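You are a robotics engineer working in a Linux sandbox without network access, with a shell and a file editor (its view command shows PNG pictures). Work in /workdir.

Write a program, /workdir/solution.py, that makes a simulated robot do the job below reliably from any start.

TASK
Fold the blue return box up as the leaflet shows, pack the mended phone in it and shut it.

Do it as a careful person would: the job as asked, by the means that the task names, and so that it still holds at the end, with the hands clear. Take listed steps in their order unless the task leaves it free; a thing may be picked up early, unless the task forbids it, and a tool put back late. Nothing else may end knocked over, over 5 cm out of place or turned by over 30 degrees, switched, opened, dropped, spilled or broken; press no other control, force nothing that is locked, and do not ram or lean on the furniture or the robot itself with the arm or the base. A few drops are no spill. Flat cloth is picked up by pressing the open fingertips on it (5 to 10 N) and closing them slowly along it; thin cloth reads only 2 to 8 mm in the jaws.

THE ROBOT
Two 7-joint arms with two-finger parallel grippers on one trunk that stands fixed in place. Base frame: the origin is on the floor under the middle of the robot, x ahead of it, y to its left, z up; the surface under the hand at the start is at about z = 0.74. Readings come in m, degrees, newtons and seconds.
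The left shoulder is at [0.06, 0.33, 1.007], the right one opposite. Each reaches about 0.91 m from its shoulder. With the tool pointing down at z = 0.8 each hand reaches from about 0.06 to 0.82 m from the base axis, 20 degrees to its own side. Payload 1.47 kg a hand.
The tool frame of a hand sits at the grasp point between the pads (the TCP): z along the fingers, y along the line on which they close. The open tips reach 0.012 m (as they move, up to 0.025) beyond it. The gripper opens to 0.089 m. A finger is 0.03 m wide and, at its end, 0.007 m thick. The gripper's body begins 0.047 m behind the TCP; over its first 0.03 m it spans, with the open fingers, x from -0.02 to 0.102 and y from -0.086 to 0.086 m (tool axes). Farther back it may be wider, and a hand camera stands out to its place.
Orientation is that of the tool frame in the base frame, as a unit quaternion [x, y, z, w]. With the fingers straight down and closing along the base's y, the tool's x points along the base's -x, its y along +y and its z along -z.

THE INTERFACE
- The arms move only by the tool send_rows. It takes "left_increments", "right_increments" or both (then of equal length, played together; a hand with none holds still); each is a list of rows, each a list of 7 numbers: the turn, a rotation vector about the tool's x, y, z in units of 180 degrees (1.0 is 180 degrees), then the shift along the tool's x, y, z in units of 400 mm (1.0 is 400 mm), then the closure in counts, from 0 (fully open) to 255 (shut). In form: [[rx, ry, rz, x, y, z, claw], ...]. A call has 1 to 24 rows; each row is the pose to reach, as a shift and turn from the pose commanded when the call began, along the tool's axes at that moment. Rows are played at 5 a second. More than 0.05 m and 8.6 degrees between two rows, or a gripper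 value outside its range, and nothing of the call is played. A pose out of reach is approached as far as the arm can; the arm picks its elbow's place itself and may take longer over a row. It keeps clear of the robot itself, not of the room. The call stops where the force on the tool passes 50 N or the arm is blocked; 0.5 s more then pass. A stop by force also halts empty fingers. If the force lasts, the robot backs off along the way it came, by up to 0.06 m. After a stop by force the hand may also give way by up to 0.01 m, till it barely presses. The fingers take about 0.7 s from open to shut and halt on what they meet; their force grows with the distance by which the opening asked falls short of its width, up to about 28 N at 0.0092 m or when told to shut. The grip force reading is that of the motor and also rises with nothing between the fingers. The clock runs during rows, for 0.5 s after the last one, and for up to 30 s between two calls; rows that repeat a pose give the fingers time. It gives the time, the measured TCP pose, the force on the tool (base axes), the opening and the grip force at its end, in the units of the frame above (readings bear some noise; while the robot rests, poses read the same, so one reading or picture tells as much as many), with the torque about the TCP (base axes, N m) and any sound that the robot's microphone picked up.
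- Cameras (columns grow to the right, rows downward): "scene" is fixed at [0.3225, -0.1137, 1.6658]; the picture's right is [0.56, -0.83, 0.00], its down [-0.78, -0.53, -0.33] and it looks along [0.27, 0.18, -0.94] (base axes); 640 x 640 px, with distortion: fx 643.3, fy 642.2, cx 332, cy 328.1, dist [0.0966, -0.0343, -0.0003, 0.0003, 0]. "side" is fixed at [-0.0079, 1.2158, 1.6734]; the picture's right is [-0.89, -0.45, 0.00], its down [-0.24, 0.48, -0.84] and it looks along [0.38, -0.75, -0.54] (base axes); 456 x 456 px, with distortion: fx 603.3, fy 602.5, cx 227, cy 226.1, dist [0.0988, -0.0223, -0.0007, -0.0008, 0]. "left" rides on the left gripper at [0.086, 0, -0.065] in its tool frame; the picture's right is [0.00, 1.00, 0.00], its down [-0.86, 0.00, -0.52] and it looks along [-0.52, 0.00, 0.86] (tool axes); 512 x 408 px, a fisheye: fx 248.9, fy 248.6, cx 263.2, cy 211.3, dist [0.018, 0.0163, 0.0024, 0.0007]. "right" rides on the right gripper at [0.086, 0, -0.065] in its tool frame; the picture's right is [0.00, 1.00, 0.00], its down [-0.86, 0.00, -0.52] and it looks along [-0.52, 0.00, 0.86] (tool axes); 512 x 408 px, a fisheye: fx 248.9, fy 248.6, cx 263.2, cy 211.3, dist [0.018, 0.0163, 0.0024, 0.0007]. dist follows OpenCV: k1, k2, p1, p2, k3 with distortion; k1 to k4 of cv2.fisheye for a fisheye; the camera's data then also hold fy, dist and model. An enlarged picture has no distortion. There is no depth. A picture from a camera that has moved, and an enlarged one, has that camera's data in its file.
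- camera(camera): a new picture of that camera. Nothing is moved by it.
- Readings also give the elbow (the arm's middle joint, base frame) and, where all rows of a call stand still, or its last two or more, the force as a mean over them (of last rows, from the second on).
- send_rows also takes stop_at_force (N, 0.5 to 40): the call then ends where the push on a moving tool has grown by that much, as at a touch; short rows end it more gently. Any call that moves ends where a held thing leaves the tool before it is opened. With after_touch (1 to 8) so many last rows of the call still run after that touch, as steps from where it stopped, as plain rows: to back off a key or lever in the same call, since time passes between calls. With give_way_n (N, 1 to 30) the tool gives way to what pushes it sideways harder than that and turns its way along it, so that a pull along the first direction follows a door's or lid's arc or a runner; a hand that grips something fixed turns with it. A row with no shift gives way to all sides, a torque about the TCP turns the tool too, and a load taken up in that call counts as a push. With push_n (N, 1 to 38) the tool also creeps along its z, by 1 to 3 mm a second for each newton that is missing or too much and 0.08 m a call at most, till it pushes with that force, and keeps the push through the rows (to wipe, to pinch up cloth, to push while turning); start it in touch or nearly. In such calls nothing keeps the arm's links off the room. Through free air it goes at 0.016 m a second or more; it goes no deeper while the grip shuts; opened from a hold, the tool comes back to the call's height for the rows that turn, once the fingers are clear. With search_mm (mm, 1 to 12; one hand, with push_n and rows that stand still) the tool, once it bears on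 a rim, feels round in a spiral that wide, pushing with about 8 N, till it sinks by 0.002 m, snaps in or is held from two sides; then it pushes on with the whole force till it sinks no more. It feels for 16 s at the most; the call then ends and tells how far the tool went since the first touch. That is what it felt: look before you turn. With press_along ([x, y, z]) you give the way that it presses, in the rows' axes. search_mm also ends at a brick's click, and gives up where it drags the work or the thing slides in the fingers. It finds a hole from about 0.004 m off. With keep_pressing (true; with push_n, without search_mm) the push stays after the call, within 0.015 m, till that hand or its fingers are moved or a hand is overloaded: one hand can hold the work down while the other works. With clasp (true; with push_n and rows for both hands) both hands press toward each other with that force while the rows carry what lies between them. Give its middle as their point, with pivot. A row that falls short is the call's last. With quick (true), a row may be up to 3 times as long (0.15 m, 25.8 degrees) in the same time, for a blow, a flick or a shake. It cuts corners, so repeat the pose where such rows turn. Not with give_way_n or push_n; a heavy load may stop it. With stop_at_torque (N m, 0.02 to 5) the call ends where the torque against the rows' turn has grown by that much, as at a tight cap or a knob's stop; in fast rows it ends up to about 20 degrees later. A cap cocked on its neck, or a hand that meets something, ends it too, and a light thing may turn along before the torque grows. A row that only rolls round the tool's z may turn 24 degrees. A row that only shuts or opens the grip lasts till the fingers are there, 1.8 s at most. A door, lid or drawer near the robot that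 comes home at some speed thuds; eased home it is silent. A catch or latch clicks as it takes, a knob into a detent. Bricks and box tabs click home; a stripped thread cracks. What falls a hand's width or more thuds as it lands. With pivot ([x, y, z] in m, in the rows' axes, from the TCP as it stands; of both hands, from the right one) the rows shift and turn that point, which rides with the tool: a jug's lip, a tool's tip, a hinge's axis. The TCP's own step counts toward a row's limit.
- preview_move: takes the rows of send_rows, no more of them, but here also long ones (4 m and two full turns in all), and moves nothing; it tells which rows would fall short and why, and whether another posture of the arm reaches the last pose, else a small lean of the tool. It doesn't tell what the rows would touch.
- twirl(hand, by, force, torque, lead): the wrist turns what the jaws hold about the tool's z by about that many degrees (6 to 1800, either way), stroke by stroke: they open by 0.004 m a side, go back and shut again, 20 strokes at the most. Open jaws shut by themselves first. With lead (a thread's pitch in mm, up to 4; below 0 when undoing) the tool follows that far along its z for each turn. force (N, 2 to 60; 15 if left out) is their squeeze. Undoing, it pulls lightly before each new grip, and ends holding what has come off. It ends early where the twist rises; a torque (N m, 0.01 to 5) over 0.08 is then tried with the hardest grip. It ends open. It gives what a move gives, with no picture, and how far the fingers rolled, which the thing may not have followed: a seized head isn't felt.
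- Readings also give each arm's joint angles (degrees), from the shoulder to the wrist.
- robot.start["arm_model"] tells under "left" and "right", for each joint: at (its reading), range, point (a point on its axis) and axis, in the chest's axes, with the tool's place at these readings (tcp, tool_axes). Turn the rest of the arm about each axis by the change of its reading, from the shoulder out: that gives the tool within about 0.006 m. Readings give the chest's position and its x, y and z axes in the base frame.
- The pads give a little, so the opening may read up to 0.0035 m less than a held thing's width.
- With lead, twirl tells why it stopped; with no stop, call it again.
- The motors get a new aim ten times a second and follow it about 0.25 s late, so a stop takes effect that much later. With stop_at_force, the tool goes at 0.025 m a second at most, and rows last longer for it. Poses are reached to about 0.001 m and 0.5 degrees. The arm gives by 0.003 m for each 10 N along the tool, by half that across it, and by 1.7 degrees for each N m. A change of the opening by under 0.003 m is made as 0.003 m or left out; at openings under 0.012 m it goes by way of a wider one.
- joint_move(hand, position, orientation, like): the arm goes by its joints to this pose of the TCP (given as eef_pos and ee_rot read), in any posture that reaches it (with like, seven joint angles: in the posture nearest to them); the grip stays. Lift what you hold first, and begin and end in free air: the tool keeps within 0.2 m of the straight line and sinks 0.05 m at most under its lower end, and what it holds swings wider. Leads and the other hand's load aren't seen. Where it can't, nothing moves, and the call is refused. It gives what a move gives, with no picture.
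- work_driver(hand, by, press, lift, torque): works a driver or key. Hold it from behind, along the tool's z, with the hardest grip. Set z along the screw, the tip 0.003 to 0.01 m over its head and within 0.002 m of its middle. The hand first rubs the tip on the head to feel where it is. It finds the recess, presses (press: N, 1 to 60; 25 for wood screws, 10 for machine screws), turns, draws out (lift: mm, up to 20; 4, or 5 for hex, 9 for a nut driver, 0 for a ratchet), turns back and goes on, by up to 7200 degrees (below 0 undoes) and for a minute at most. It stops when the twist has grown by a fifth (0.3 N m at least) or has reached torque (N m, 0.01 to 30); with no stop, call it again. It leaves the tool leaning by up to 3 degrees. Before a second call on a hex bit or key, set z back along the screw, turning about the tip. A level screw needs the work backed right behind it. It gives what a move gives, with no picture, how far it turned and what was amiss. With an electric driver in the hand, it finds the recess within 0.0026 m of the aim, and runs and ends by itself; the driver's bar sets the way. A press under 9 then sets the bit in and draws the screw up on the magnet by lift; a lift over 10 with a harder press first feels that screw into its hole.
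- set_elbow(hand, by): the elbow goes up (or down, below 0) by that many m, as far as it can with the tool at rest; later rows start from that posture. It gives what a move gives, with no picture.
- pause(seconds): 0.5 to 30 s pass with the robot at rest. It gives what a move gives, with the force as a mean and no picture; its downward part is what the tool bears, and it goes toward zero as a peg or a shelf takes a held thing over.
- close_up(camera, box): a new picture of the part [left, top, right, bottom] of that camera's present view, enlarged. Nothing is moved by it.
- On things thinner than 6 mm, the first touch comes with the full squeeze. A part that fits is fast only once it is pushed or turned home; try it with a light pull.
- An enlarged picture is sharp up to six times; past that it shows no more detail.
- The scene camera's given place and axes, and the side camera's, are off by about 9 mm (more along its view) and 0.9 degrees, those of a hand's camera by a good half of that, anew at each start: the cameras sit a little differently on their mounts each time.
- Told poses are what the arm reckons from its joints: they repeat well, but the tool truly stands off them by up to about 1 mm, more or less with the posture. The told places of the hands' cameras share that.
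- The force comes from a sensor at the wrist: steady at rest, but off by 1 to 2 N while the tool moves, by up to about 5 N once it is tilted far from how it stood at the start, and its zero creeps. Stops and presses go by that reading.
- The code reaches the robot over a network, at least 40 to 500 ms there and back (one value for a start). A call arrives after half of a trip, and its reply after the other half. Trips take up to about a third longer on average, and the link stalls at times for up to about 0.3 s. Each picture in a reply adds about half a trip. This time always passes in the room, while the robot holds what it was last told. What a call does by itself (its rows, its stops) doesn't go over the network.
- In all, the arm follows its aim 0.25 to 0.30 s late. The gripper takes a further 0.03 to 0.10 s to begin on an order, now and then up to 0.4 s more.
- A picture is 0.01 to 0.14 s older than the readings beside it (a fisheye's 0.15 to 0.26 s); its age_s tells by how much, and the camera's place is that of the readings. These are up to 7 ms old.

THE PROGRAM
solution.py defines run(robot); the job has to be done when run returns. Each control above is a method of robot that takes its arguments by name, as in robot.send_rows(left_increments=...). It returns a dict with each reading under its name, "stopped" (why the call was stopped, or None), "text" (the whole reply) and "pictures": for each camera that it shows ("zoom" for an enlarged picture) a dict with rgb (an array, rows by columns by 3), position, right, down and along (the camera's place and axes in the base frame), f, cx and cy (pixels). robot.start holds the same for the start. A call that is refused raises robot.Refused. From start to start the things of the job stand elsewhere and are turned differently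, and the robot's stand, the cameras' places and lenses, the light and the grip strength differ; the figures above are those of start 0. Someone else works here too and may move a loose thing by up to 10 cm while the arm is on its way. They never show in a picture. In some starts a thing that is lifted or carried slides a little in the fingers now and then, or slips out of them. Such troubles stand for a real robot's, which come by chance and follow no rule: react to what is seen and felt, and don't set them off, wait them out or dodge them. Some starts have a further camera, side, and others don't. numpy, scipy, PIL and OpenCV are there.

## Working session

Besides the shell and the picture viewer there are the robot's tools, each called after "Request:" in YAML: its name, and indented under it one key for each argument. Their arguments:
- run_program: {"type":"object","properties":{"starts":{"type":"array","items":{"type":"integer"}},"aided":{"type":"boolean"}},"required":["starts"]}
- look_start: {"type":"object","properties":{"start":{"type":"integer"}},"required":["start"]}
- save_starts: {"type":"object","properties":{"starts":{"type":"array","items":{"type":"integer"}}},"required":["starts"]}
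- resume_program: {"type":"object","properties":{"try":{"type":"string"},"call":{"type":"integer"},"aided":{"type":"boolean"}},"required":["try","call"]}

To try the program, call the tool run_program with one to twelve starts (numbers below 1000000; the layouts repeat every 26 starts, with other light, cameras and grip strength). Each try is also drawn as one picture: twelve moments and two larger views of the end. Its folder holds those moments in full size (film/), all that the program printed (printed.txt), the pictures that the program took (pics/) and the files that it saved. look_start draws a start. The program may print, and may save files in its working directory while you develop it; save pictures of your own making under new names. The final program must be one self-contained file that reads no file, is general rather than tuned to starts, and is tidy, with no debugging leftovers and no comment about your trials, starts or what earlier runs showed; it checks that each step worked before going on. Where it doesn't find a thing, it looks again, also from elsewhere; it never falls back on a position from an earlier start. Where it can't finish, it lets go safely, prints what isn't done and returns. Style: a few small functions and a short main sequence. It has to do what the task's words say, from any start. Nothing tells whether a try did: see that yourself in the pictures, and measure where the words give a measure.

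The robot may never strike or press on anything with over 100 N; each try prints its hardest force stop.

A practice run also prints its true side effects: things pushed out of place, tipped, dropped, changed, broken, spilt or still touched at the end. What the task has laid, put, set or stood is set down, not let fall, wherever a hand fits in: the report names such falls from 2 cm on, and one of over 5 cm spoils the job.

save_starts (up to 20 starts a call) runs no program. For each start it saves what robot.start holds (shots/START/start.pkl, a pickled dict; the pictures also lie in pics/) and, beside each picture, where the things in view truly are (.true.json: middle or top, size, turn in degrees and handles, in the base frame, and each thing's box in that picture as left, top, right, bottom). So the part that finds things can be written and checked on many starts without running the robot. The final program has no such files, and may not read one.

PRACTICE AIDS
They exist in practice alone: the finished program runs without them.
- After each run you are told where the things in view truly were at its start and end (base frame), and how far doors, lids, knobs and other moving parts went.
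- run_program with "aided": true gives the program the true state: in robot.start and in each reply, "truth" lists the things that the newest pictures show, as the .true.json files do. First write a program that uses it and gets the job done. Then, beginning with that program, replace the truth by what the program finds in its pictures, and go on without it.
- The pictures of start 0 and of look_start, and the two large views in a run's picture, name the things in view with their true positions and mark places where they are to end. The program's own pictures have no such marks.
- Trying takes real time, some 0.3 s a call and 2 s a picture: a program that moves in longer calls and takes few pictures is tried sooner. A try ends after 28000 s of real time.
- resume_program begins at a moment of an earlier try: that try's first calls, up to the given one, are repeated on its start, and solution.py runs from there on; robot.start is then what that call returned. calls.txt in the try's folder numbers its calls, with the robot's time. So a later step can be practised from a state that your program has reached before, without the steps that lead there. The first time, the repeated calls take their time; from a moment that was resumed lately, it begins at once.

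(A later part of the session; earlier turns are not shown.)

```bash
cd /workdir; ls; ls src dev; wc -l src/*.py; cat mk.sh; cat src/z_dev.py
```

```text
__pycache__
dev
mk.sh
pics
runs
shots
solution.py
src
src_v1
src_v2
start0
dev:
all0.png
all1.png
all2.png
blk.py
cam.py
d1.py
d2.py
e1.py
e2.py
e3.py
e4.py
e5.py
e6.py
elbow.py
film.py
geo.py
h1.py
ik.py
ik2.py
ik3.py
l1.py
l2.py
l3.py
lib.py
mock.py
mont.py
mosaic.npy
o1.py
o2.py
ortho.png
p1.py
pv.py
pv2.py
pv3.py
pv4.py
pv5.py
room.py
sheet.py
sum.sh
v.png
w1.py
w2.py
w3.py
w4.py
w5.py
w6.py
w7.py
w8.py
w9.py
wall.py
x1.py
x2.py
x3.py

src:
a_rig.py
b_blank.py
b_eyes.py
c_place.py
d_fold.py
e_sides.py
f_pack.py
y_main.py
z_dev.py
  241 src/a_rig.py
  106 src/b_blank.py
  237 src/b_eyes.py
   89 src/c_place.py
  150 src/d_fold.py
  110 src/e_sides.py
  130 src/f_pack.py
   59 src/y_main.py
  100 src/z_dev.py
 1222 total
#!/bin/sh
cd /workdir; cat src/[a-y]_*.py src/z_dev.py "$@" > solution.py; python3 -m py_compile solution.py


# ---- dev helpers
np.set_printoptions(suppress=True, precision=1, linewidth=160)
TRUTH = {}; K = 'x'
import builtins
_log = open('log.txt', 'w', buffering=1)
def print(*a, **k): builtins.print(*a, **k, file=_log)
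show = builtins.print; _trace = open('trace.txt', 'w', buffering=1)
_note = Rig.note
def _noted(self, reply):
    for t in reply.get('truth', []) or []:
        TRUTH[t['name'].replace('blue return box ', '')] = t
    if reply.get('stopped') and 'as much as was asked' not in reply['stopped']:
        print('  STOP', reply['stopped'][:130 if 'left the tool' not in reply['stopped'] else 58], *([reply['left_ft_force'], reply['right_ft_force']] if 'limit' in reply['stopped'] else []))
    _trace.write(' '.join(f'{x:.0f}' for x in [reply['time'], *[v for h in SIDE for v in (*(1000 * np.array(reply[h + '_eef_pos'])), *(1000 * np.array(reply[h + '_elbow'])), *reply[h + '_joint angles'])]]) + '\n')
    if reply.get('heard'): print('  HEARD', repr(reply['heard']))
    return _note(self, reply)
Rig.note = _noted
def true_box():
    t = TRUTH['blue return box']; b = Box(t['centre'][0] * 1000, t['centre'][1] * 1000, t['yaw'])
    if t['tilt'] > 1 and 'back wall' in TRUTH:
        p = np.array(TRUTH['back wall']['pivot']) * 1000 - b.axes @ [0, 56.4, 0]; b = Box(p[0], p[1], t['yaw'])
    return b
def angles(keys=None):
    A = {''.join(w[0] for w in k.split()): t['now'] for k, t in TRUTH.items() if isinstance(t, dict) and 'now' in t}
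    return ' '.join(f'{k}={A[k]:.0f}' for k in (keys.split() if keys else sorted(A)) if k in A and abs(A[k]) > 2)
def log(rig, tag, lane=None, keys=None, pad=0):
    t = TRUTH.get('blue return box'); s = f"{rig.read['time']:.0f}s {tag}"
    if lane:
        f = rig.force(lane.hand); a, z = lane.where(rig, pad)
        s += f" s={a:.1f} z={z:.1f} w={rig.width(lane.hand):.0f} F=({f @ lane.out:.1f},{f @ lane.ahead:.1f},{f[2]:.1f})"
    if t: s += f" [{t['centre'][0] * 1000:.0f},{t['centre'][1] * 1000:.0f},{t['yaw']:.0f},t{t['tilt']}]"
    print(s, angles(keys))
def _project(pic, P):
    d = np.asarray(P, float) / 1000 - pic['position']; X, Y, Z = d @ pic['right'], d @ pic['down'], d @ pic['along']
    if pic.get('model') == 'fisheye':
        r = np.hypot(X, Y); s = np.arctan2(r, Z) / max(r, 1e-9)
    else: s = 1 / Z
    return pic['f'] * X * s + pic['cx'], pic['f'] * Y * s + pic['cy']
def snap(rig, cam, P, half=60):
    pic = rig.robot.camera(camera=cam)['pictures'][cam]; H, W = pic['rgb'].shape[:2]
    u, v = _project(pic, P); u = np.clip(u, half, W - half); v = np.clip(v, half, H - half)
    rig.robot.close_up(camera=cam, box=[int(u - half), int(v - half), int(u + half), int(v + half)])

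class TrueEyes:
    def __init__(self, rig, noise=0):
        self.rig = rig; self.rng = np.random.default_rng(int(abs(rig.pose('left')[0][0]) * 1000)); self.noise = noise
        self.bias = self.rng.normal(size=3) * noise * [1, 1, 0.3]
    shots = None
    def shoot(self, tag):
        if self.shots is None: return
        import pickle, inspect
        self.rig.note(self.rig.robot.pause(seconds=0.5)); pics = {}
        for cam in ('scene', 'left', 'right'):
            p = dict(self.rig.robot.camera(camera=cam)['pictures'][cam]); p['rgb'] = cv2.imencode('.png', p['rgb'])[1]; pics[cam] = p
        tag += ' ' + '<'.join(f.function for f in inspect.stack()[2:4])
        pickle.dump(dict(tag=tag, pics=pics, truth=dict(TRUTH), time=self.rig.read['time']), open(f'look{self.shots:03d}.pkl', 'wb')); self.shots += 1
    def box(self):
        self.shoot('box')
        b = true_box(); e = self.bias + self.rng.normal(size=3) * self.noise * [0.4, 0.4, 0.15]
        b = Box(b.centre[0] + e[0], b.centre[1] + e[1], b.yaw + e[2])
        b.angles = {k: t['now'] for k, t in TRUTH.items() if 'now' in t}
        return b
    def phone(self):
        self.shoot('phone')
        t = TRUTH['mended phone']
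        return np.array([*(1000 * np.array(t['centre'][:2])), TABLE]), t['yaw'] + 90


def dev_calib(rig, eyes):
    for h in SIDE: park(rig, h)
    if eyes.shots is None: return
    middle = eyes.box().at(MIDDLE)
    for h in SIDE:
        for heading in (-80 * SIDE[h], 0, 80 * SIDE[h]):
            rig.go(h, *rig.swing(h, [min(middle[0], 560), middle[1] + 30 * SIDE[h], TABLE + 170], heading, 0))
            eyes.shoot('calib ' + h)
        park(rig, h)


def staged(robot, first=0, last=99, noise=0, aims=None, shots=None):
    global K
    rig = Rig(robot); eyes = TrueEyes(rig, noise)
    for h, w in (aims or {}).items(): rig.aim[h] = (*rig.pose(h), w)
    lay = eyes.box().at(MIDDLE)[0]
    near, far = (np.clip(500, lay - 83, lay - 53), np.clip(500, lay - 83, lay + 10)) if first < 2 else (lay, lay)
    eyes.shots = shots
    steps = [('x', lambda: dev_calib(rig, eyes)), ('x', lambda: clear_phone(rig, eyes, near)), ('x', lambda: square_up(rig, eyes, near)),
             ('fw lfe', lambda: raise_front(rig, eyes)), ('fw bw l', lambda: raise_back(rig, eyes)),
             ('fw bw', lambda: turn_box(rig, eyes, far)), ('fw bw lfe lbe low lwt liw rfe rbe row rwt riw', lambda: fold_sides(rig, eyes)),
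             ('l tf llw rlw', lambda: fold_lid_parts(rig, eyes)), ('l tf', lambda: pack_phone(rig, eyes, far)),
             ('l tf llw rlw', lambda: lift_lid(rig, eyes.box())), ('fw l tf llw rlw', lambda: tuck_flap(rig, eyes.box()))]
    for i, (K, step) in enumerate(steps):
        if first <= i <= last:
            try: step()
            except Trouble as e:
                print('TROUBLE', e); show('TROUBLE', i, e); break
            print(f'== {i} done {rig.read["time"]:.0f}s', angles(K))
    eyes.shoot('end'); log(rig, 'END')
```

```bash
cd /workdir; cat src/a_rig.py src/b_blank.py
```

```text
import re

import cv2
import numpy as np
from scipy.spatial.transform import Rotation

TABLE = 740.0                      # all lengths are in mm, all angles in degrees
UP = np.array([0.0, 0.0, 1.0])
SIDE = {'left': 1, 'right': -1}
OTHER = {'left': 'right', 'right': 'left'}
WIDE = 88.8
MIDDLE = np.array([0.0, 45.0, 0.0])      # of the flat blank, in the box's frame


class Trouble(Exception):
    """A step did not work and cannot be made good."""


def sin(a):
    return np.sin(np.radians(a))


def cos(a):
    return np.cos(np.radians(a))


def wrap(a, period=360):
    return (a + period / 2) % period - period / 2


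def turn(axis, angle):
    return Rotation.from_rotvec(np.asarray(axis, float) * np.radians(angle)).as_matrix()


def pointing_down(heading):
    """Tool axes with the fingers down and the hand camera toward this heading."""
    return turn(UP, heading) @ np.diag([1.0, -1.0, -1.0])


def reach(width):
    """How far the fingertips stand beyond the TCP at this opening."""
    return np.interp(width, [0, 10, 20, 40, 60, 75, WIDE], [24.6, 25.1, 25.2, 24.1, 20.9, 16.8, 12.1])


def tips_at(point, axes, width):
    """The pose (TCP, axes, opening) with the middle of the fingertips at this point."""
    return np.asarray(point, float) - axes[:, 2] * reach(width), axes, width


class Rig:
    """The two arms, driven by absolute poses."""

    def __init__(self, robot):
        self.robot, self.aim, self.clicks = robot, {}, 0
        self.note(robot.start)
        for hand in SIDE:
            self.aim[hand] = (*self.pose(hand), self.width(hand) * (self.width(hand) > 2))

    def note(self, reply):
        self.read = reply
        self.clicks += str(reply.get('heard')).count('click')
        return reply

    def pose(self, hand):
        return 1000 * np.array(self.read[hand + '_eef_pos']), Rotation.from_quat(self.read[hand + '_ee_rot']).as_matrix()

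    def width(self, hand):
        return 1000 * self.read[hand + '_gripper_width']

    def force(self, hand):
        return np.array(self.read[hand + '_ft_force'])

    def tips(self, hand):
        point, axes = self.pose(hand)
        return point + axes[:, 2] * reach(self.width(hand))

    def settle(self, hand):
        self.aim[hand] = (*self.pose(hand), self.aim[hand][2])

    def bear(self, hand):
        """Reckon the commanded place of a hand under load from the measured one and the arm's give."""
        self.aim[hand] = (self.pose(hand)[0] - self.force(hand) * [0.6, 0.6, 0.4], *self.aim[hand][1:])

    def steps(self, hand, way, step, swing, gape):
        out, (p0, r0, w0) = [], self.aim[hand]
        for p, r, w in way:
            spin = Rotation.from_matrix(r0.T @ r).as_rotvec()
            n = int(max(np.linalg.norm(p - p0) / step, np.degrees(np.linalg.norm(spin)) / swing, abs(w - w0) / gape)) + 1
            out += [(p0 + (p - p0) * k, r0 @ Rotation.from_rotvec(spin * k).as_matrix(), w0 + (w - w0) * k)
                    for k in np.arange(1, n + 1) / n]
            p0, r0, w0 = p, r, w
        return out

    def rows(self, hand, poses):
        p0, r0, _ = self.aim[hand]
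        return [[*(Rotation.from_matrix(r0.T @ r).as_rotvec() / np.pi).tolist(), *(r0.T @ (p - p0) / 400).tolist(),
                 float(np.clip(255 * (1 - w / WIDE), 0, 255))] for p, r, w in poses]

    def move(self, ways, step=35, swing=8, gape=25, along=-UP, laden=False, **options):
        """Run each hand through its poses; gives the reason if the move was stopped.

        Card that snaps away from the pads is reported as lost; that stops only a laden move."""
        while True:
            runs = {hand: self.steps(hand, way, step, swing, gape) for hand, way in ways.items()}
            count = done = min(max(map(len, runs.values())), 24)
            part = {hand: (run + run[-1:] * count)[:count] for hand, run in runs.items()}
            if 'push_n' in options:
                options['press_along'] = (self.aim[next(iter(ways))][1].T @ along).tolist()
            stop = self.note(self.robot.send_rows(**{h + '_increments': self.rows(h, p) for h, p in part.items()}, **options))['stopped']
            for hand in part:
                self.aim[hand] = part[hand][-1]
            if stop and 'left the tool' in stop and not laden:
                done, stop = int(re.search(r'row (\d+)', stop).group(1)), None
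            for hand in part:
                if self.read['stopped']:
                    self.aim[hand] = (*self.pose(hand), part[hand][done - 1][2])
                elif 'push_n' in options:
                    self.aim[hand] = (self.pose(hand)[0], *part[hand][-1][1:])
            if stop or not self.read['stopped'] and all(len(run) <= done for run in runs.values()):
                return stop
            ways = {hand: run[done:] or run[-1:] for hand, run in runs.items()}

    def go(self, hand, *way, **options):
        return self.move({hand: way}, **options)

    def shifted(self, hand, by, width=None):
        point, axes, opening = self.aim[hand]
        return point + by, axes, opening if width is None else width

    def rest(self, hand):
        """Stand still in free air for a steady reading."""
        self.go(hand, *[self.aim[hand]] * 2)
        self.settle(hand)

    def rise(self, hands, by):
        """Lift the hands off whatever they press on."""
        ways = {hand: [self.shifted(hand, UP * by)] for hand in hands}
        for _ in range(2):
            self.move(ways, step=20)
            for hand in hands:
                self.settle(hand)

    def heading(self, hand):
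        """Where the hand camera points, counted along the wrist's free range."""
        axes = self.aim[hand][1]
        upright = Rotation.align_vectors([-UP], [axes[:, 2]])[0].apply(axes[:, 0])
        middle = -20 * SIDE[hand]
        return middle + wrap(np.degrees(np.arctan2(upright[1], upright[0])) - middle)

    def swing(self, hand, point, heading, width):
        """Poses that take the fingertips to a point while the wrist turns to a heading."""
        start, begin = self.aim[hand][0], self.heading(hand)
        goal = tips_at(point, pointing_down(heading), width)[0]
        n = int(abs(heading - begin) / 45) + 1
        return [(start + (goal - start) * k, pointing_down(begin + (heading - begin) * k), width)
                for k in np.arange(1, n + 1) / n]


class Box:
    """The box's frame: the middle of its floor on the table, x along its length, y toward the lid."""

    def __init__(self, x, y, yaw, state=()):
        self.centre, self.yaw, self.axes = np.array([x, y, TABLE]), yaw, turn(UP, yaw)
        self.state, self.angles = state, dict(zip(STATE, state))

    def height(self, point):
        """How far this point of the flat blank is off the table."""
        return CARD.place(self.state, [point])[0, 2] - TABLE

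    def at(self, points):
        return self.centre + np.asarray(points, float) @ self.axes.T

    def local(self, points):
        return (np.asarray(points, float) - self.centre) @ self.axes


class Lane:
    """One hand's view of a box that lies about square to the robot.

    s runs from the box's middle out to the hand's own side, v away from the robot and z up."""

    def __init__(self, box, hand, v=0, skew=None):
        self.box, self.hand, self.v = box, hand, v
        self.skew = wrap(box.yaw, 90) if skew is None else skew
        self.ahead = turn(UP, self.skew)[:, 0]
        self.out = SIDE[hand] * turn(UP, self.skew)[:, 1]

    def pose(self, s, z, lean=0, width=0, pad=0, v=None, pitch=0):
        """Fingertips at (s, z), the tool leaning outward; pad +1 or -1 puts the outer or inner pad there."""
        axes = turn(np.cross(UP, self.ahead), pitch) @ turn(np.cross(UP, self.out), lean) @ pointing_down(self.skew)
        across = -axes[:, 1] * SIDE[self.hand]
        point = self.box.centre + self.out * s + self.ahead * (self.v if v is None else v) + UP * z
        return tips_at(point - across * pad * width / 2, axes, width)

    def crosswise(self, s, z, lean, width, v):
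        """Like pose, with the jaws closing along v and the hand camera inward."""
        axes = turn(np.cross(UP, self.out), lean) @ pointing_down(self.skew - 90 * SIDE[self.hand])
        return tips_at(self.box.centre + self.out * s + self.ahead * v + UP * z, axes, width)

    def tilted(self, pose, angle, about=(-56.4, 49.8)):
        """A pose swung toward the robot about a hinge that runs along s through (v, z)."""
        hinge, axes = self.box.centre + self.ahead * about[0] + UP * about[1], turn(np.cross(self.ahead, UP), angle)
        return hinge + axes @ (pose[0] - hinge), axes @ pose[1], pose[2]

    def where(self, rig, pad=0):
        """(s, z) of the fingertips as measured."""
        point = rig.tips(self.hand) - rig.pose(self.hand)[1][:, 1] * SIDE[self.hand] * pad * rig.width(self.hand) / 2
        return (point - self.box.centre) @ self.out, point[2] - TABLE


def resting_place(hand):
    return np.array([450, 230 * SIDE[hand], TABLE + 230])


def park(rig, hand, shoulder=12, depth=500):
    """Set a free hand's posture at its resting place.

    The right shoulder is turned so that the elbow keeps off the room's wall in the work to come at this depth."""
    point, axes, _ = tips_at(resting_place(hand), pointing_down(0), 0)
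    shoulder += 0.13 * (depth - 500)
    like = [-30, -14, 14, 127, 4, 67, -18] if hand == 'left' else [shoulder, -14, 13.5 - 0.9 * shoulder, 127, 2, 67, 14]
    rig.note(rig.robot.joint_move(hand=hand, position=(point / 1000).tolist(), like=[float(angle) for angle in like],
                                  orientation=Rotation.from_matrix(axes).as_quat().tolist()))
    rig.settle(hand)


def withdraw(rig):
    """Let go, back off and bring both hands to their resting places."""
    hands = [hand for hand in SIDE if np.linalg.norm(rig.tips(hand) - resting_place(hand)) > 20]
    for hand in hands:
        gripping = rig.width(hand) > rig.aim[hand][2] + 1.5
        if gripping:
            rig.go(hand, rig.shifted(hand, 0, min(rig.width(hand) + 28, 62)), gape=10)
        if rig.tips(hand)[2] < TABLE + 200:
            rig.go(hand, rig.shifted(hand, -(100 if gripping else 50) * rig.aim[hand][1][:, 2]), step=25)
            rig.settle(hand)
    if hands:
        rig.move({hand: rig.swing(hand, [*rig.tips(hand)[:2], TABLE + 230], rig.heading(hand), rig.aim[hand][2]) for hand in hands})
        rig.move({hand: rig.swing(hand, resting_place(hand), 0, 0) for hand in hands})
        for hand in hands:
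            rig.settle(hand)


def cut_blank():
    """The panels of the flat blank by name: parent, direction and distance of the hinge, and outline."""
    def both(half):
        return half + [(-x, y) for x, y in half[::-1]]

    panels = {
        'floor': (None, None, 0, both([(99.8, -57.9), (99.8, 57.9)])),
        'front wall': ('floor', (0, -1), 56.4, both([(4, -94.5), (9, -98.5), (11, -105), (96.5, -105), (96.5, -55)])),
        'back wall': ('floor', (0, 1), 56.4, both([(96.5, 55), (96.5, 106.2)])),
        'lid': ('back wall', (0, 1), 104.7, both([(89, 103.5), (89, 217)])),
        'tuck flap': ('lid', (0, 1), 214.3, both([(83.7, 213), (83.7, 239), (79.5, 249.5), (71.5, 256.5), (62, 259.3)]))}
    ear = [(95, 60), (145, 60), (149, 64), (149, 87.5), (124, 101.7), (95, 103.3)]
    for side, sign in (('left', -1), ('right', 1)):
        for name, parent, hinge, outline in (
                ('front ear', 'front wall', 95, [(x, -y) for x, y in ear]),
                ('back ear', 'back wall', 95, ear),
                ('outer wall', 'floor', 98.3, [(97, -58.4), (148.2, -58.4), (148.2, 58.4), (97, 58.4)]),
                ('wall top', side + ' outer wall', 146.2, [(144.9, -54.5), (154.7, -54.5), (154.7, 54.5), (144.9, 54.5)]),
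                ('inner wall', side + ' wall top', 153.2, [(152, -54.4), (201.7, -51.7), (201.7, 51.7), (152, 54.4)]),
                ('lid wing', 'lid', 87, [(86, 107.2), (99, 111.7), (113, 126.6), (127.6, 155.5), (127.6, 196.4), (86, 210.6)])):
            panels[f'{side} {name}'] = (parent, (sign, 0), hinge, [(sign * x, y) for x, y in outline])
    return panels


PANELS = cut_blank()
NAMES = list(PANELS)
STATE = ['x', 'y', 'z', 'yaw', 'tilt', 'roll'] + NAMES[1:]


class Card:
    """The blank as a jointed model; its state gives the floor's place and the angle of each other panel's hinge."""

    def __init__(self):
        self.masks = np.zeros((len(NAMES), 600, 600), np.uint8)
        self.turned_by = np.zeros((len(NAMES), len(NAMES) + 2), bool)
        self.turned_by[:, :3] = True
        borders = []
        for k, (parent, _, _, outline) in enumerate(PANELS.values()):
            outline = np.array(outline, np.float32)
            cv2.fillPoly(self.masks[k], [np.int32((outline + 300) * 16)], 1, shift=4)
            if parent:
                self.turned_by[k] = self.turned_by[NAMES.index(parent)]
                self.turned_by[k, k + 2] = True
            for a, b in zip(outline, np.roll(outline, -1, axis=0)):
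                length = np.linalg.norm(b - a)
                outward = np.array([b[1] - a[1], a[0] - b[0]]) / length * np.sign(cv2.contourArea(outline, True))
                borders += [(k, *(a + (b - a) * s / length), *outward) for s in np.arange(length % 5 / 2 + 2.5, length - 2, 5)]
        borders = np.array(borders)
        self.owner, self.border, self.outward = borders[:, 0].astype(int), borders[:, 1:3], borders[:, 3:]
        self.cut = ~self.covers((self.border + 1.5 * self.outward)[None]).any(0)
        grid = np.mgrid[-300:300:8, -300:300:8].reshape(2, -1).T
        self.inside = grid[self.covers(grid[None]).any(0)]

    def covers(self, points):
        """For each panel, whether it covers these points of the flat blank."""
        index = np.clip(np.rint(points + 300), 0, 599).astype(int)
        return self.masks[np.arange(len(NAMES))[:, None], index[..., 1], index[..., 0]] > 0

    def fold(self, state):
        """Each panel's axes and origin, and each joint's axis and pivot."""
        origin, level = state[:3] + 1.5 * UP, turn(UP, state[3])
        back, axes = origin + 56.4 * level[:, 1], level @ turn([-1, 0, 0], state[4]) @ turn([0, 1, 0], state[5])
        frames, joints = [(axes, back - 56.4 * axes[:, 1])], [(UP, origin), (-level[:, 0], back), (axes[:, 1], back)]
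        for (parent, way, distance, _), angle in zip(list(PANELS.values())[1:], state[6:]):
            axes, origin = frames[NAMES.index(parent)]
            axis, pivot = axes @ [way[1], -way[0], 0], origin + axes[:, :2] @ way * distance
            swing = turn(axis, angle)
            frames.append((swing @ axes, pivot + swing @ (origin - pivot)))
            joints.append((axis, pivot))
        return [np.array(column) for column in (*zip(*frames), *zip(*joints))]

    def place(self, state, points):
        """Where points of the flat blank are in this state."""
        axes, origins, _, _ = self.fold(state)
        points = np.asarray(points, float)
        owner = self.covers(points[None]).argmax(0)
        return np.einsum('nij,nj->ni', axes[owner, :, :2], points) + origins[owner]

    def contour(self, view, axes, origins):
        """The border points at which this view should show blue ending: points, outward normals, owners, mm a pixel."""
        eyes = np.einsum('pji,pj->pi', axes, view.eye - origins)
        faces = 1.5 * np.sign(eyes[:, 2])
        own = axes[self.owner]
        points = np.einsum('nij,nj->ni', own, np.c_[self.border, faces[self.owner]]) + origins[self.owner]
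        outward = np.einsum('nij,nj->ni', own[:, :, :2], self.outward)
        rays = points - view.eye
        normals = np.cross(rays, np.cross(outward, own[:, :, 2]))
        normals *= (np.sign((normals * outward).sum(1)) / np.linalg.norm(normals, axis=1))[:, None]
        scale = np.linalg.norm(rays, axis=1) / view.lens['f']

        def depths(pixels):
            ways = (rays + pixels * scale[:, None] * normals) @ axes
            far = (faces - eyes[:, 2])[:, None] / ways[..., 2]
            hit = self.covers(eyes[:, None, :2] + far[..., None] * ways[..., :2])
            return np.where(hit & (far > 0), far, np.inf)

        inner, outer = depths(-3), depths(3).min(0)
        brown = self.cut & ((outward * rays).sum(1) < 0) & (np.abs((own[:, :, 2] * normals).sum(1)) > 0.8 * scale)
        bare = inner[self.owner, np.arange(len(points))] < inner.min(0) + 0.002
        keep = bare & (np.isinf(outer) | brown & (outer > 1.02)) & view.sees(points)
        return points[keep], normals[keep], self.owner[keep], scale[keep]


CARD = Card()
```

```bash
cd /workdir; cat src/b_eyes.py
```

```text
CAMERAS = ['scene', 'left', 'right']
BLEED = {'scene': 0.12, 'left': 0.45, 'right': 0.45}      # pixels by which the bright table eats into the dark card
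MOUNT_LEEWAY = {'scene': [10, 10, 15, 1, 1, 1], 'left': [5, 5, 5, 0.6, 0.6, 0.6], 'right': [5, 5, 5, 0.6, 0.6, 0.6]}
FLAT_LEEWAY = np.r_[50, 50, 0.05, 20, 0.02, 0.02, np.full(len(NAMES) - 1, 0.05)]
LEEWAY = np.r_[20, 20, 0.3, 10, 0.5, 0.3, np.full(len(NAMES) - 1, 2.5)]
SPANS = (16, 11, 7, 4, 3, 2)


class View:
    """One picture, with its camera's place corrected by what is known of the mount."""

    def __init__(self, camera, picture, mount):
        self.camera, self.lens = camera, picture
        red, green, blue = cv2.split(cv2.GaussianBlur(picture['rgb'].astype(np.float32), (0, 0), 0.7))
        self.tint, self.blue = blue - red, (blue - red) / (red + green + blue + 30)
        self.red = (red - np.maximum(green, blue)) / (red + green + blue + 30)
        self.mount(mount)

    def mount(self, correction):
        axes = np.array([self.lens[axis] for axis in ('right', 'down', 'along')])
        self.eye = 1000 * np.array(self.lens['position']) + correction[:3] @ axes
        self.axes = turn(correction[3:], 1).T @ axes

    def project(self, points):
        x, y, z = np.moveaxis((points - self.eye) @ self.axes.T, -1, 0)
        k, radius = self.lens['dist'], np.hypot(x, y) + 1e-9
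        angle = np.minimum(np.arctan2(radius, z), 1.5)
        if self.lens['model'] == 'fisheye':
            bent = angle * np.polyval([*k[::-1], 1], angle ** 2)
            x, y = x * bent / radius, y * bent / radius
        else:
            square = np.minimum(np.tan(angle), 1) ** 2
            x, y, bend = x * square ** 0.5 / radius, y * square ** 0.5 / radius, np.polyval([k[4], k[1], k[0], 1], square)
            x, y = (x * bend + 2 * k[2] * x * y + k[3] * (square + 2 * x * x), y * bend + 2 * k[3] * x * y + k[2] * (square + 2 * y * y))
        return np.stack([self.lens['f'] * x + self.lens['cx'], self.lens['fy'] * y + self.lens['cy']], -1)

    def sees(self, points):
        pixels, size = self.project(points), np.array(self.blue.shape[::-1])
        lit = self.lens['model'] != 'fisheye' or np.linalg.norm(pixels - size / 2, axis=-1) < 0.52 * size[0]
        return np.all((pixels > 4) & (pixels < size - 5), axis=-1) & lit

    def sample(self, image, pixels):
        return cv2.remap(image, pixels.astype(np.float32), None, cv2.INTER_LINEAR, borderMode=cv2.BORDER_REPLICATE)

    def edges(self, points, normals, scale, span):
        """How far along its normal the blue ends at each point, within about span; nan where it does not."""
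        if not len(points):
            return np.zeros(0)
        step, offsets = np.maximum(scale, span / 9), np.arange(-12, 13)
        start = self.project(points)
        pixels = start[:, None] + offsets[:, None] * (self.project(points + normals * step[:, None]) - start)[:, None]
        tint, blue = self.sample(self.tint, pixels), self.sample(self.blue, pixels)
        fall = tint[:, 1:-3] - tint[:, 3:-1]
        ends = (blue[:, :-4] > 0.12) & (blue[:, 4:] < np.minimum(0.5 * blue[:, :-4], blue[:, :-4] - 0.1))
        ends = ends[:, 1:-1] & (fall[:, 1:-1] >= np.maximum(fall[:, :-2], fall[:, 2:])) & (fall[:, 1:-1] > 4)
        best = np.where(ends, np.abs(offsets[3:-3]), 99).argmin(1)
        before, peak, after = (fall[np.arange(len(best)), best + k] for k in range(3))
        found = (best - 9 + 0.5 * (after - before) / (2 * peak - before - after + 1e-6).clip(1e-6)) * step + BLEED[self.camera] * scale
        return np.where(ends.any(1) & (np.abs(found) < np.maximum(span, 2 * scale)), found, np.nan)


def agreement(views, state, span):
    """How many of the model's border points lie on an edge in these views, and how many there are."""
    axes, origins, _, _ = CARD.fold(state)
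    hits = count = 0
    for view in views:
        points, normals, _, scale = CARD.contour(view, axes, origins)
        off = view.edges(points, normals, scale, 2 * span)
        hits, count = hits + np.nansum(np.exp(-(off / np.maximum(span, scale)) ** 2)), count + len(off)
    return hits, count


def equations(views, state, span):
    """The normal equations that draw the model onto the edges, for a change of the state and of the mounts."""
    axes, origins, joints, pivots = CARD.fold(state)
    normal = pull = 0
    for view in views:
        points, normals, owner, scale = CARD.contour(view, axes, origins)
        off = view.edges(points, normals, scale, span)
        points, normals, owner, scale, off = (a[np.isfinite(off)] for a in (points, normals, owner, scale, off))
        mounts = np.zeros((len(off), len(CAMERAS), 6))
        mounts[:, CAMERAS.index(view.camera)] = np.c_[-normals @ view.axes.T, np.radians(np.cross(normals, points - view.eye)) @ view.axes.T]
        turns = np.radians(np.einsum('nji,ni->nj', np.cross(joints, points[:, None] - pivots), normals)) * CARD.turned_by[owner]
        slope = np.c_[normals, turns, mounts.reshape(len(off), 6 * len(CAMERAS))]
        spread = np.hypot(0.5 * scale, span / 5)
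        weight = 0.2 / (spread ** 2 + off ** 2 / 2) / (1 + (off / spread / 3) ** 2)
        normal, pull = normal + slope.T @ (weight[:, None] * slope), pull + slope.T @ (weight * off)
    return normal, pull


def fit(views, state, leeway, spans, mounts=None):
    """Fit the model to the views, looking for edges within each span in turn; given mounts, these are corrected too."""
    guess, size = np.r_[state, np.zeros(6 * len(CAMERAS))], len(state)
    leeway = np.r_[leeway, np.concatenate([MOUNT_LEEWAY[camera] if mounts else np.full(6, 1e-4) for camera in CAMERAS])]
    values = guess.copy()
    for span in spans:
        normal, pull = equations(views, values[:size], span)
        values += np.linalg.solve(normal + np.diag(leeway ** -2), pull + (guess - values) / leeway ** 2)
        if mounts:
            mounts.update(zip(CAMERAS, values[size:].reshape(-1, 6)))
            for view in views:
                view.mount(mounts[view.camera])
    return values[:size]


def search(views, state):
    """The few places on the table where the model, folded as it is, covers most blue."""
    cell, corner = 6, np.array([0, -560, TABLE])
    grid = np.stack([*np.mgrid[:190, :190] * cell, np.zeros((190, 190))], -1) + corner
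    shape = CARD.place(np.r_[np.zeros(6), state[6:]], CARD.inside)
    levels = np.rint(shape[:, 2] / 24)
    maps = {level: np.mean([(view.sample(view.blue, view.project(grid + 24 * level * UP)) > 0.12) * view.sees(grid + 24 * level * UP)
                            for view in views], axis=0, dtype=np.float32) for level in np.unique(levels)}
    found = []
    for yaw in range(-180, 180, 6):
        cells, cover = np.rint(shape @ turn(UP, yaw)[:2].T / cell).astype(int) + 50, 0
        for level, blue in maps.items():
            stamp = np.zeros((101, 101), np.float32)
            np.add.at(stamp, tuple(cells[levels == level].T), 1)
            cover = cover + cv2.filter2D(blue, -1, stamp, borderType=cv2.BORDER_CONSTANT)
        found.append((cover.max(), *grid.reshape(-1, 3)[cover.argmax()], yaw))
    peaks = [this for k, this in enumerate(found) if this >= max(found[k - 1], found[(k + 1) % len(found)])]
    return [np.r_[place[1:], 0, 0, state[6:]] for place in sorted(peaks, reverse=True)[:4]]


def merit(views, state):
    hits, count = agreement(views, state, 1.5)
    return hits - 0.3 * count


def share(views, state, span=1.5):
    hits, count = agreement(views, state, span)
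    return hits / (count + 20)


def follow(views, state, changes):
    """The model fitted to the views, with each expected change tried as done, part done and not done."""
    goal, leeway = state.copy(), LEEWAY.copy()
    groups = [[STATE.index(name) for name in change] for change in changes]
    for group, change in zip(groups, changes):
        goal[group], leeway[group] = list(change.values()), 12
    best = fit(views, goal, leeway, SPANS)
    for group in groups:
        trials = [(merit(views, best) + 5, best)]
        for k in (0, 0.35, 0.7, 1.2):
            start = np.r_[best[:4], np.where(leeway > 10, best, goal)[4:]]
            start[group] = (state + k * (goal - state))[group]
            trial = fit(views, start, leeway, SPANS)
            trials.append((merit(views, trial), trial))
        best = max(trials, key=lambda trial: trial[0])[1]
    return best


def red_slabs(view):
    """The red patches on the table in this view: how far each is from the phone's size, its middle and its heading."""
    cell, corner = 1.5, np.array([100, -520, TABLE + 10])
    grid = np.stack([*np.mgrid[:560, :620] * cell, np.zeros((560, 620))], -1) + corner
    red = ((view.sample(view.red, view.project(grid)) > 0.14) & view.sees(grid)).astype(np.uint8)
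    for outline in cv2.findContours(cv2.morphologyEx(red, cv2.MORPH_CLOSE, np.ones((7, 7))), cv2.RETR_EXTERNAL, cv2.CHAIN_APPROX_SIMPLE)[0]:
        corners = cv2.boxPoints(cv2.minAreaRect(outline))[:, ::-1] * cell + corner[:2]
        short, long = sorted((corners[1] - corners[0], corners[2] - corners[1]), key=np.linalg.norm)
        misfit = abs(np.linalg.norm(long) - 119) + 2 * abs(np.linalg.norm(short) - 51)
        yield misfit, np.r_[corners.mean(0), TABLE], np.degrees(np.arctan2(long[1], long[0]))


class Eyes:
    """Keeps track of the box and the phone with the scene camera and the two hand cameras."""

    def __init__(self, rig):
        self.rig, self.state, self.changes = rig, np.zeros(len(STATE)), []
        self.mounts = {camera: np.zeros(6) for camera in CAMERAS}
        self.lay = self.seen = None

    def look(self, cameras=CAMERAS):
        self.rig.note(self.rig.robot.pause(seconds=0.5))
        return [View(camera, self.rig.robot.camera(camera=camera)['pictures'][camera], self.mounts[camera]) for camera in cameras]

    def look_from(self, hand, point, heading):
        self.rig.go(hand, *self.rig.swing(hand, point, heading, 0))
        return self.look([hand])

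    def find_blank(self, views):
        return max((fit(views, place, FLAT_LEEWAY, SPANS) for place in search(views, self.state)), key=lambda state: merit(views, state))

    def calibrate(self):
        """Find the flat blank, and from several views of it how the cameras really sit."""
        first = self.look(['scene'])
        for _ in range(3):
            self.mounts = {camera: np.zeros(6) for camera in CAMERAS}
            views = self.look(['scene'])
            x, y, _ = CARD.place(self.find_blank(views), [MIDDLE[:2]])[0]
            for hand, side in SIDE.items():
                for ahead, out, height, heading in ((-130, 130, 170, 90), (25, 150, 110, 45), (15, 0, 200, 0), (-110, -10, 130, -80)):
                    views += self.look_from(hand, [np.clip(x, 400, 700) + ahead, y / 3 + out * side, TABLE + height], heading * side)
                withdraw(self.rig)
            views += self.look(['scene'])
            self.state = fit(views, self.find_blank(views[-1:]), FLAT_LEEWAY, (40, 40, 30, 22, *SPANS, 2), self.mounts)
            if min(share([view], self.state) for view in views) > 0.45:
                first[0].mount(self.mounts['scene'])
                self.lay = CARD.place(self.find_blank(first), [MIDDLE[:2]])[0]
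                return
        raise Trouble('the blank was not found')

    def expect(self, *changes):
        """Note what the last moves should have done to the box, for the next look to test."""
        self.changes += changes

    def box(self):
        if self.seen and self.seen[0] is self.rig.read:
            return self.seen[1]
        views = self.look()
        state = follow(views, self.state, self.changes)
        if share(views, state) < 0.55:
            folded = np.array([{name: angle for change in self.changes for name, angle in change.items()}.get(*item) for item in zip(STATE, self.state)])
            place = max([fit(views, place, LEEWAY, SPANS) for place in search(views, folded)] + [state], key=lambda state: merit(views, state))
            hinges = [change for change in self.changes if 'x' not in change]
            state = max(state, follow(views, np.r_[place[:4], self.state[4:]], hinges), key=lambda state: merit(views, state))
        if share(views, state) < 0.3:
            raise Trouble('the box was lost from sight')
        for name in ['x', 'y', 'yaw', *(name for change in self.changes for name in change)]:
            self.state[STATE.index(name)] = state[STATE.index(name)]
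        self.changes, self.seen = [], (self.rig.read, Box(state[0], state[1], wrap(state[3]), state))
        return self.seen[1]

    def phone(self):
        """The phone's middle on the table and the heading of its long side."""
        views = self.look()
        for lookout in (np.r_[self.state[:2], TABLE] + [20, -40, 240], [400, -250, TABLE + 240], [620, -200, TABLE + 240], None):
            misfit, *found = min((slab for view in views for slab in red_slabs(view)), key=lambda slab: slab[0], default=[99])
            if misfit < 40:
                return found
            if lookout is not None:
                withdraw(self.rig)
                views = self.look_from('right', lookout, 0)
        raise Trouble('the phone was not found')
```

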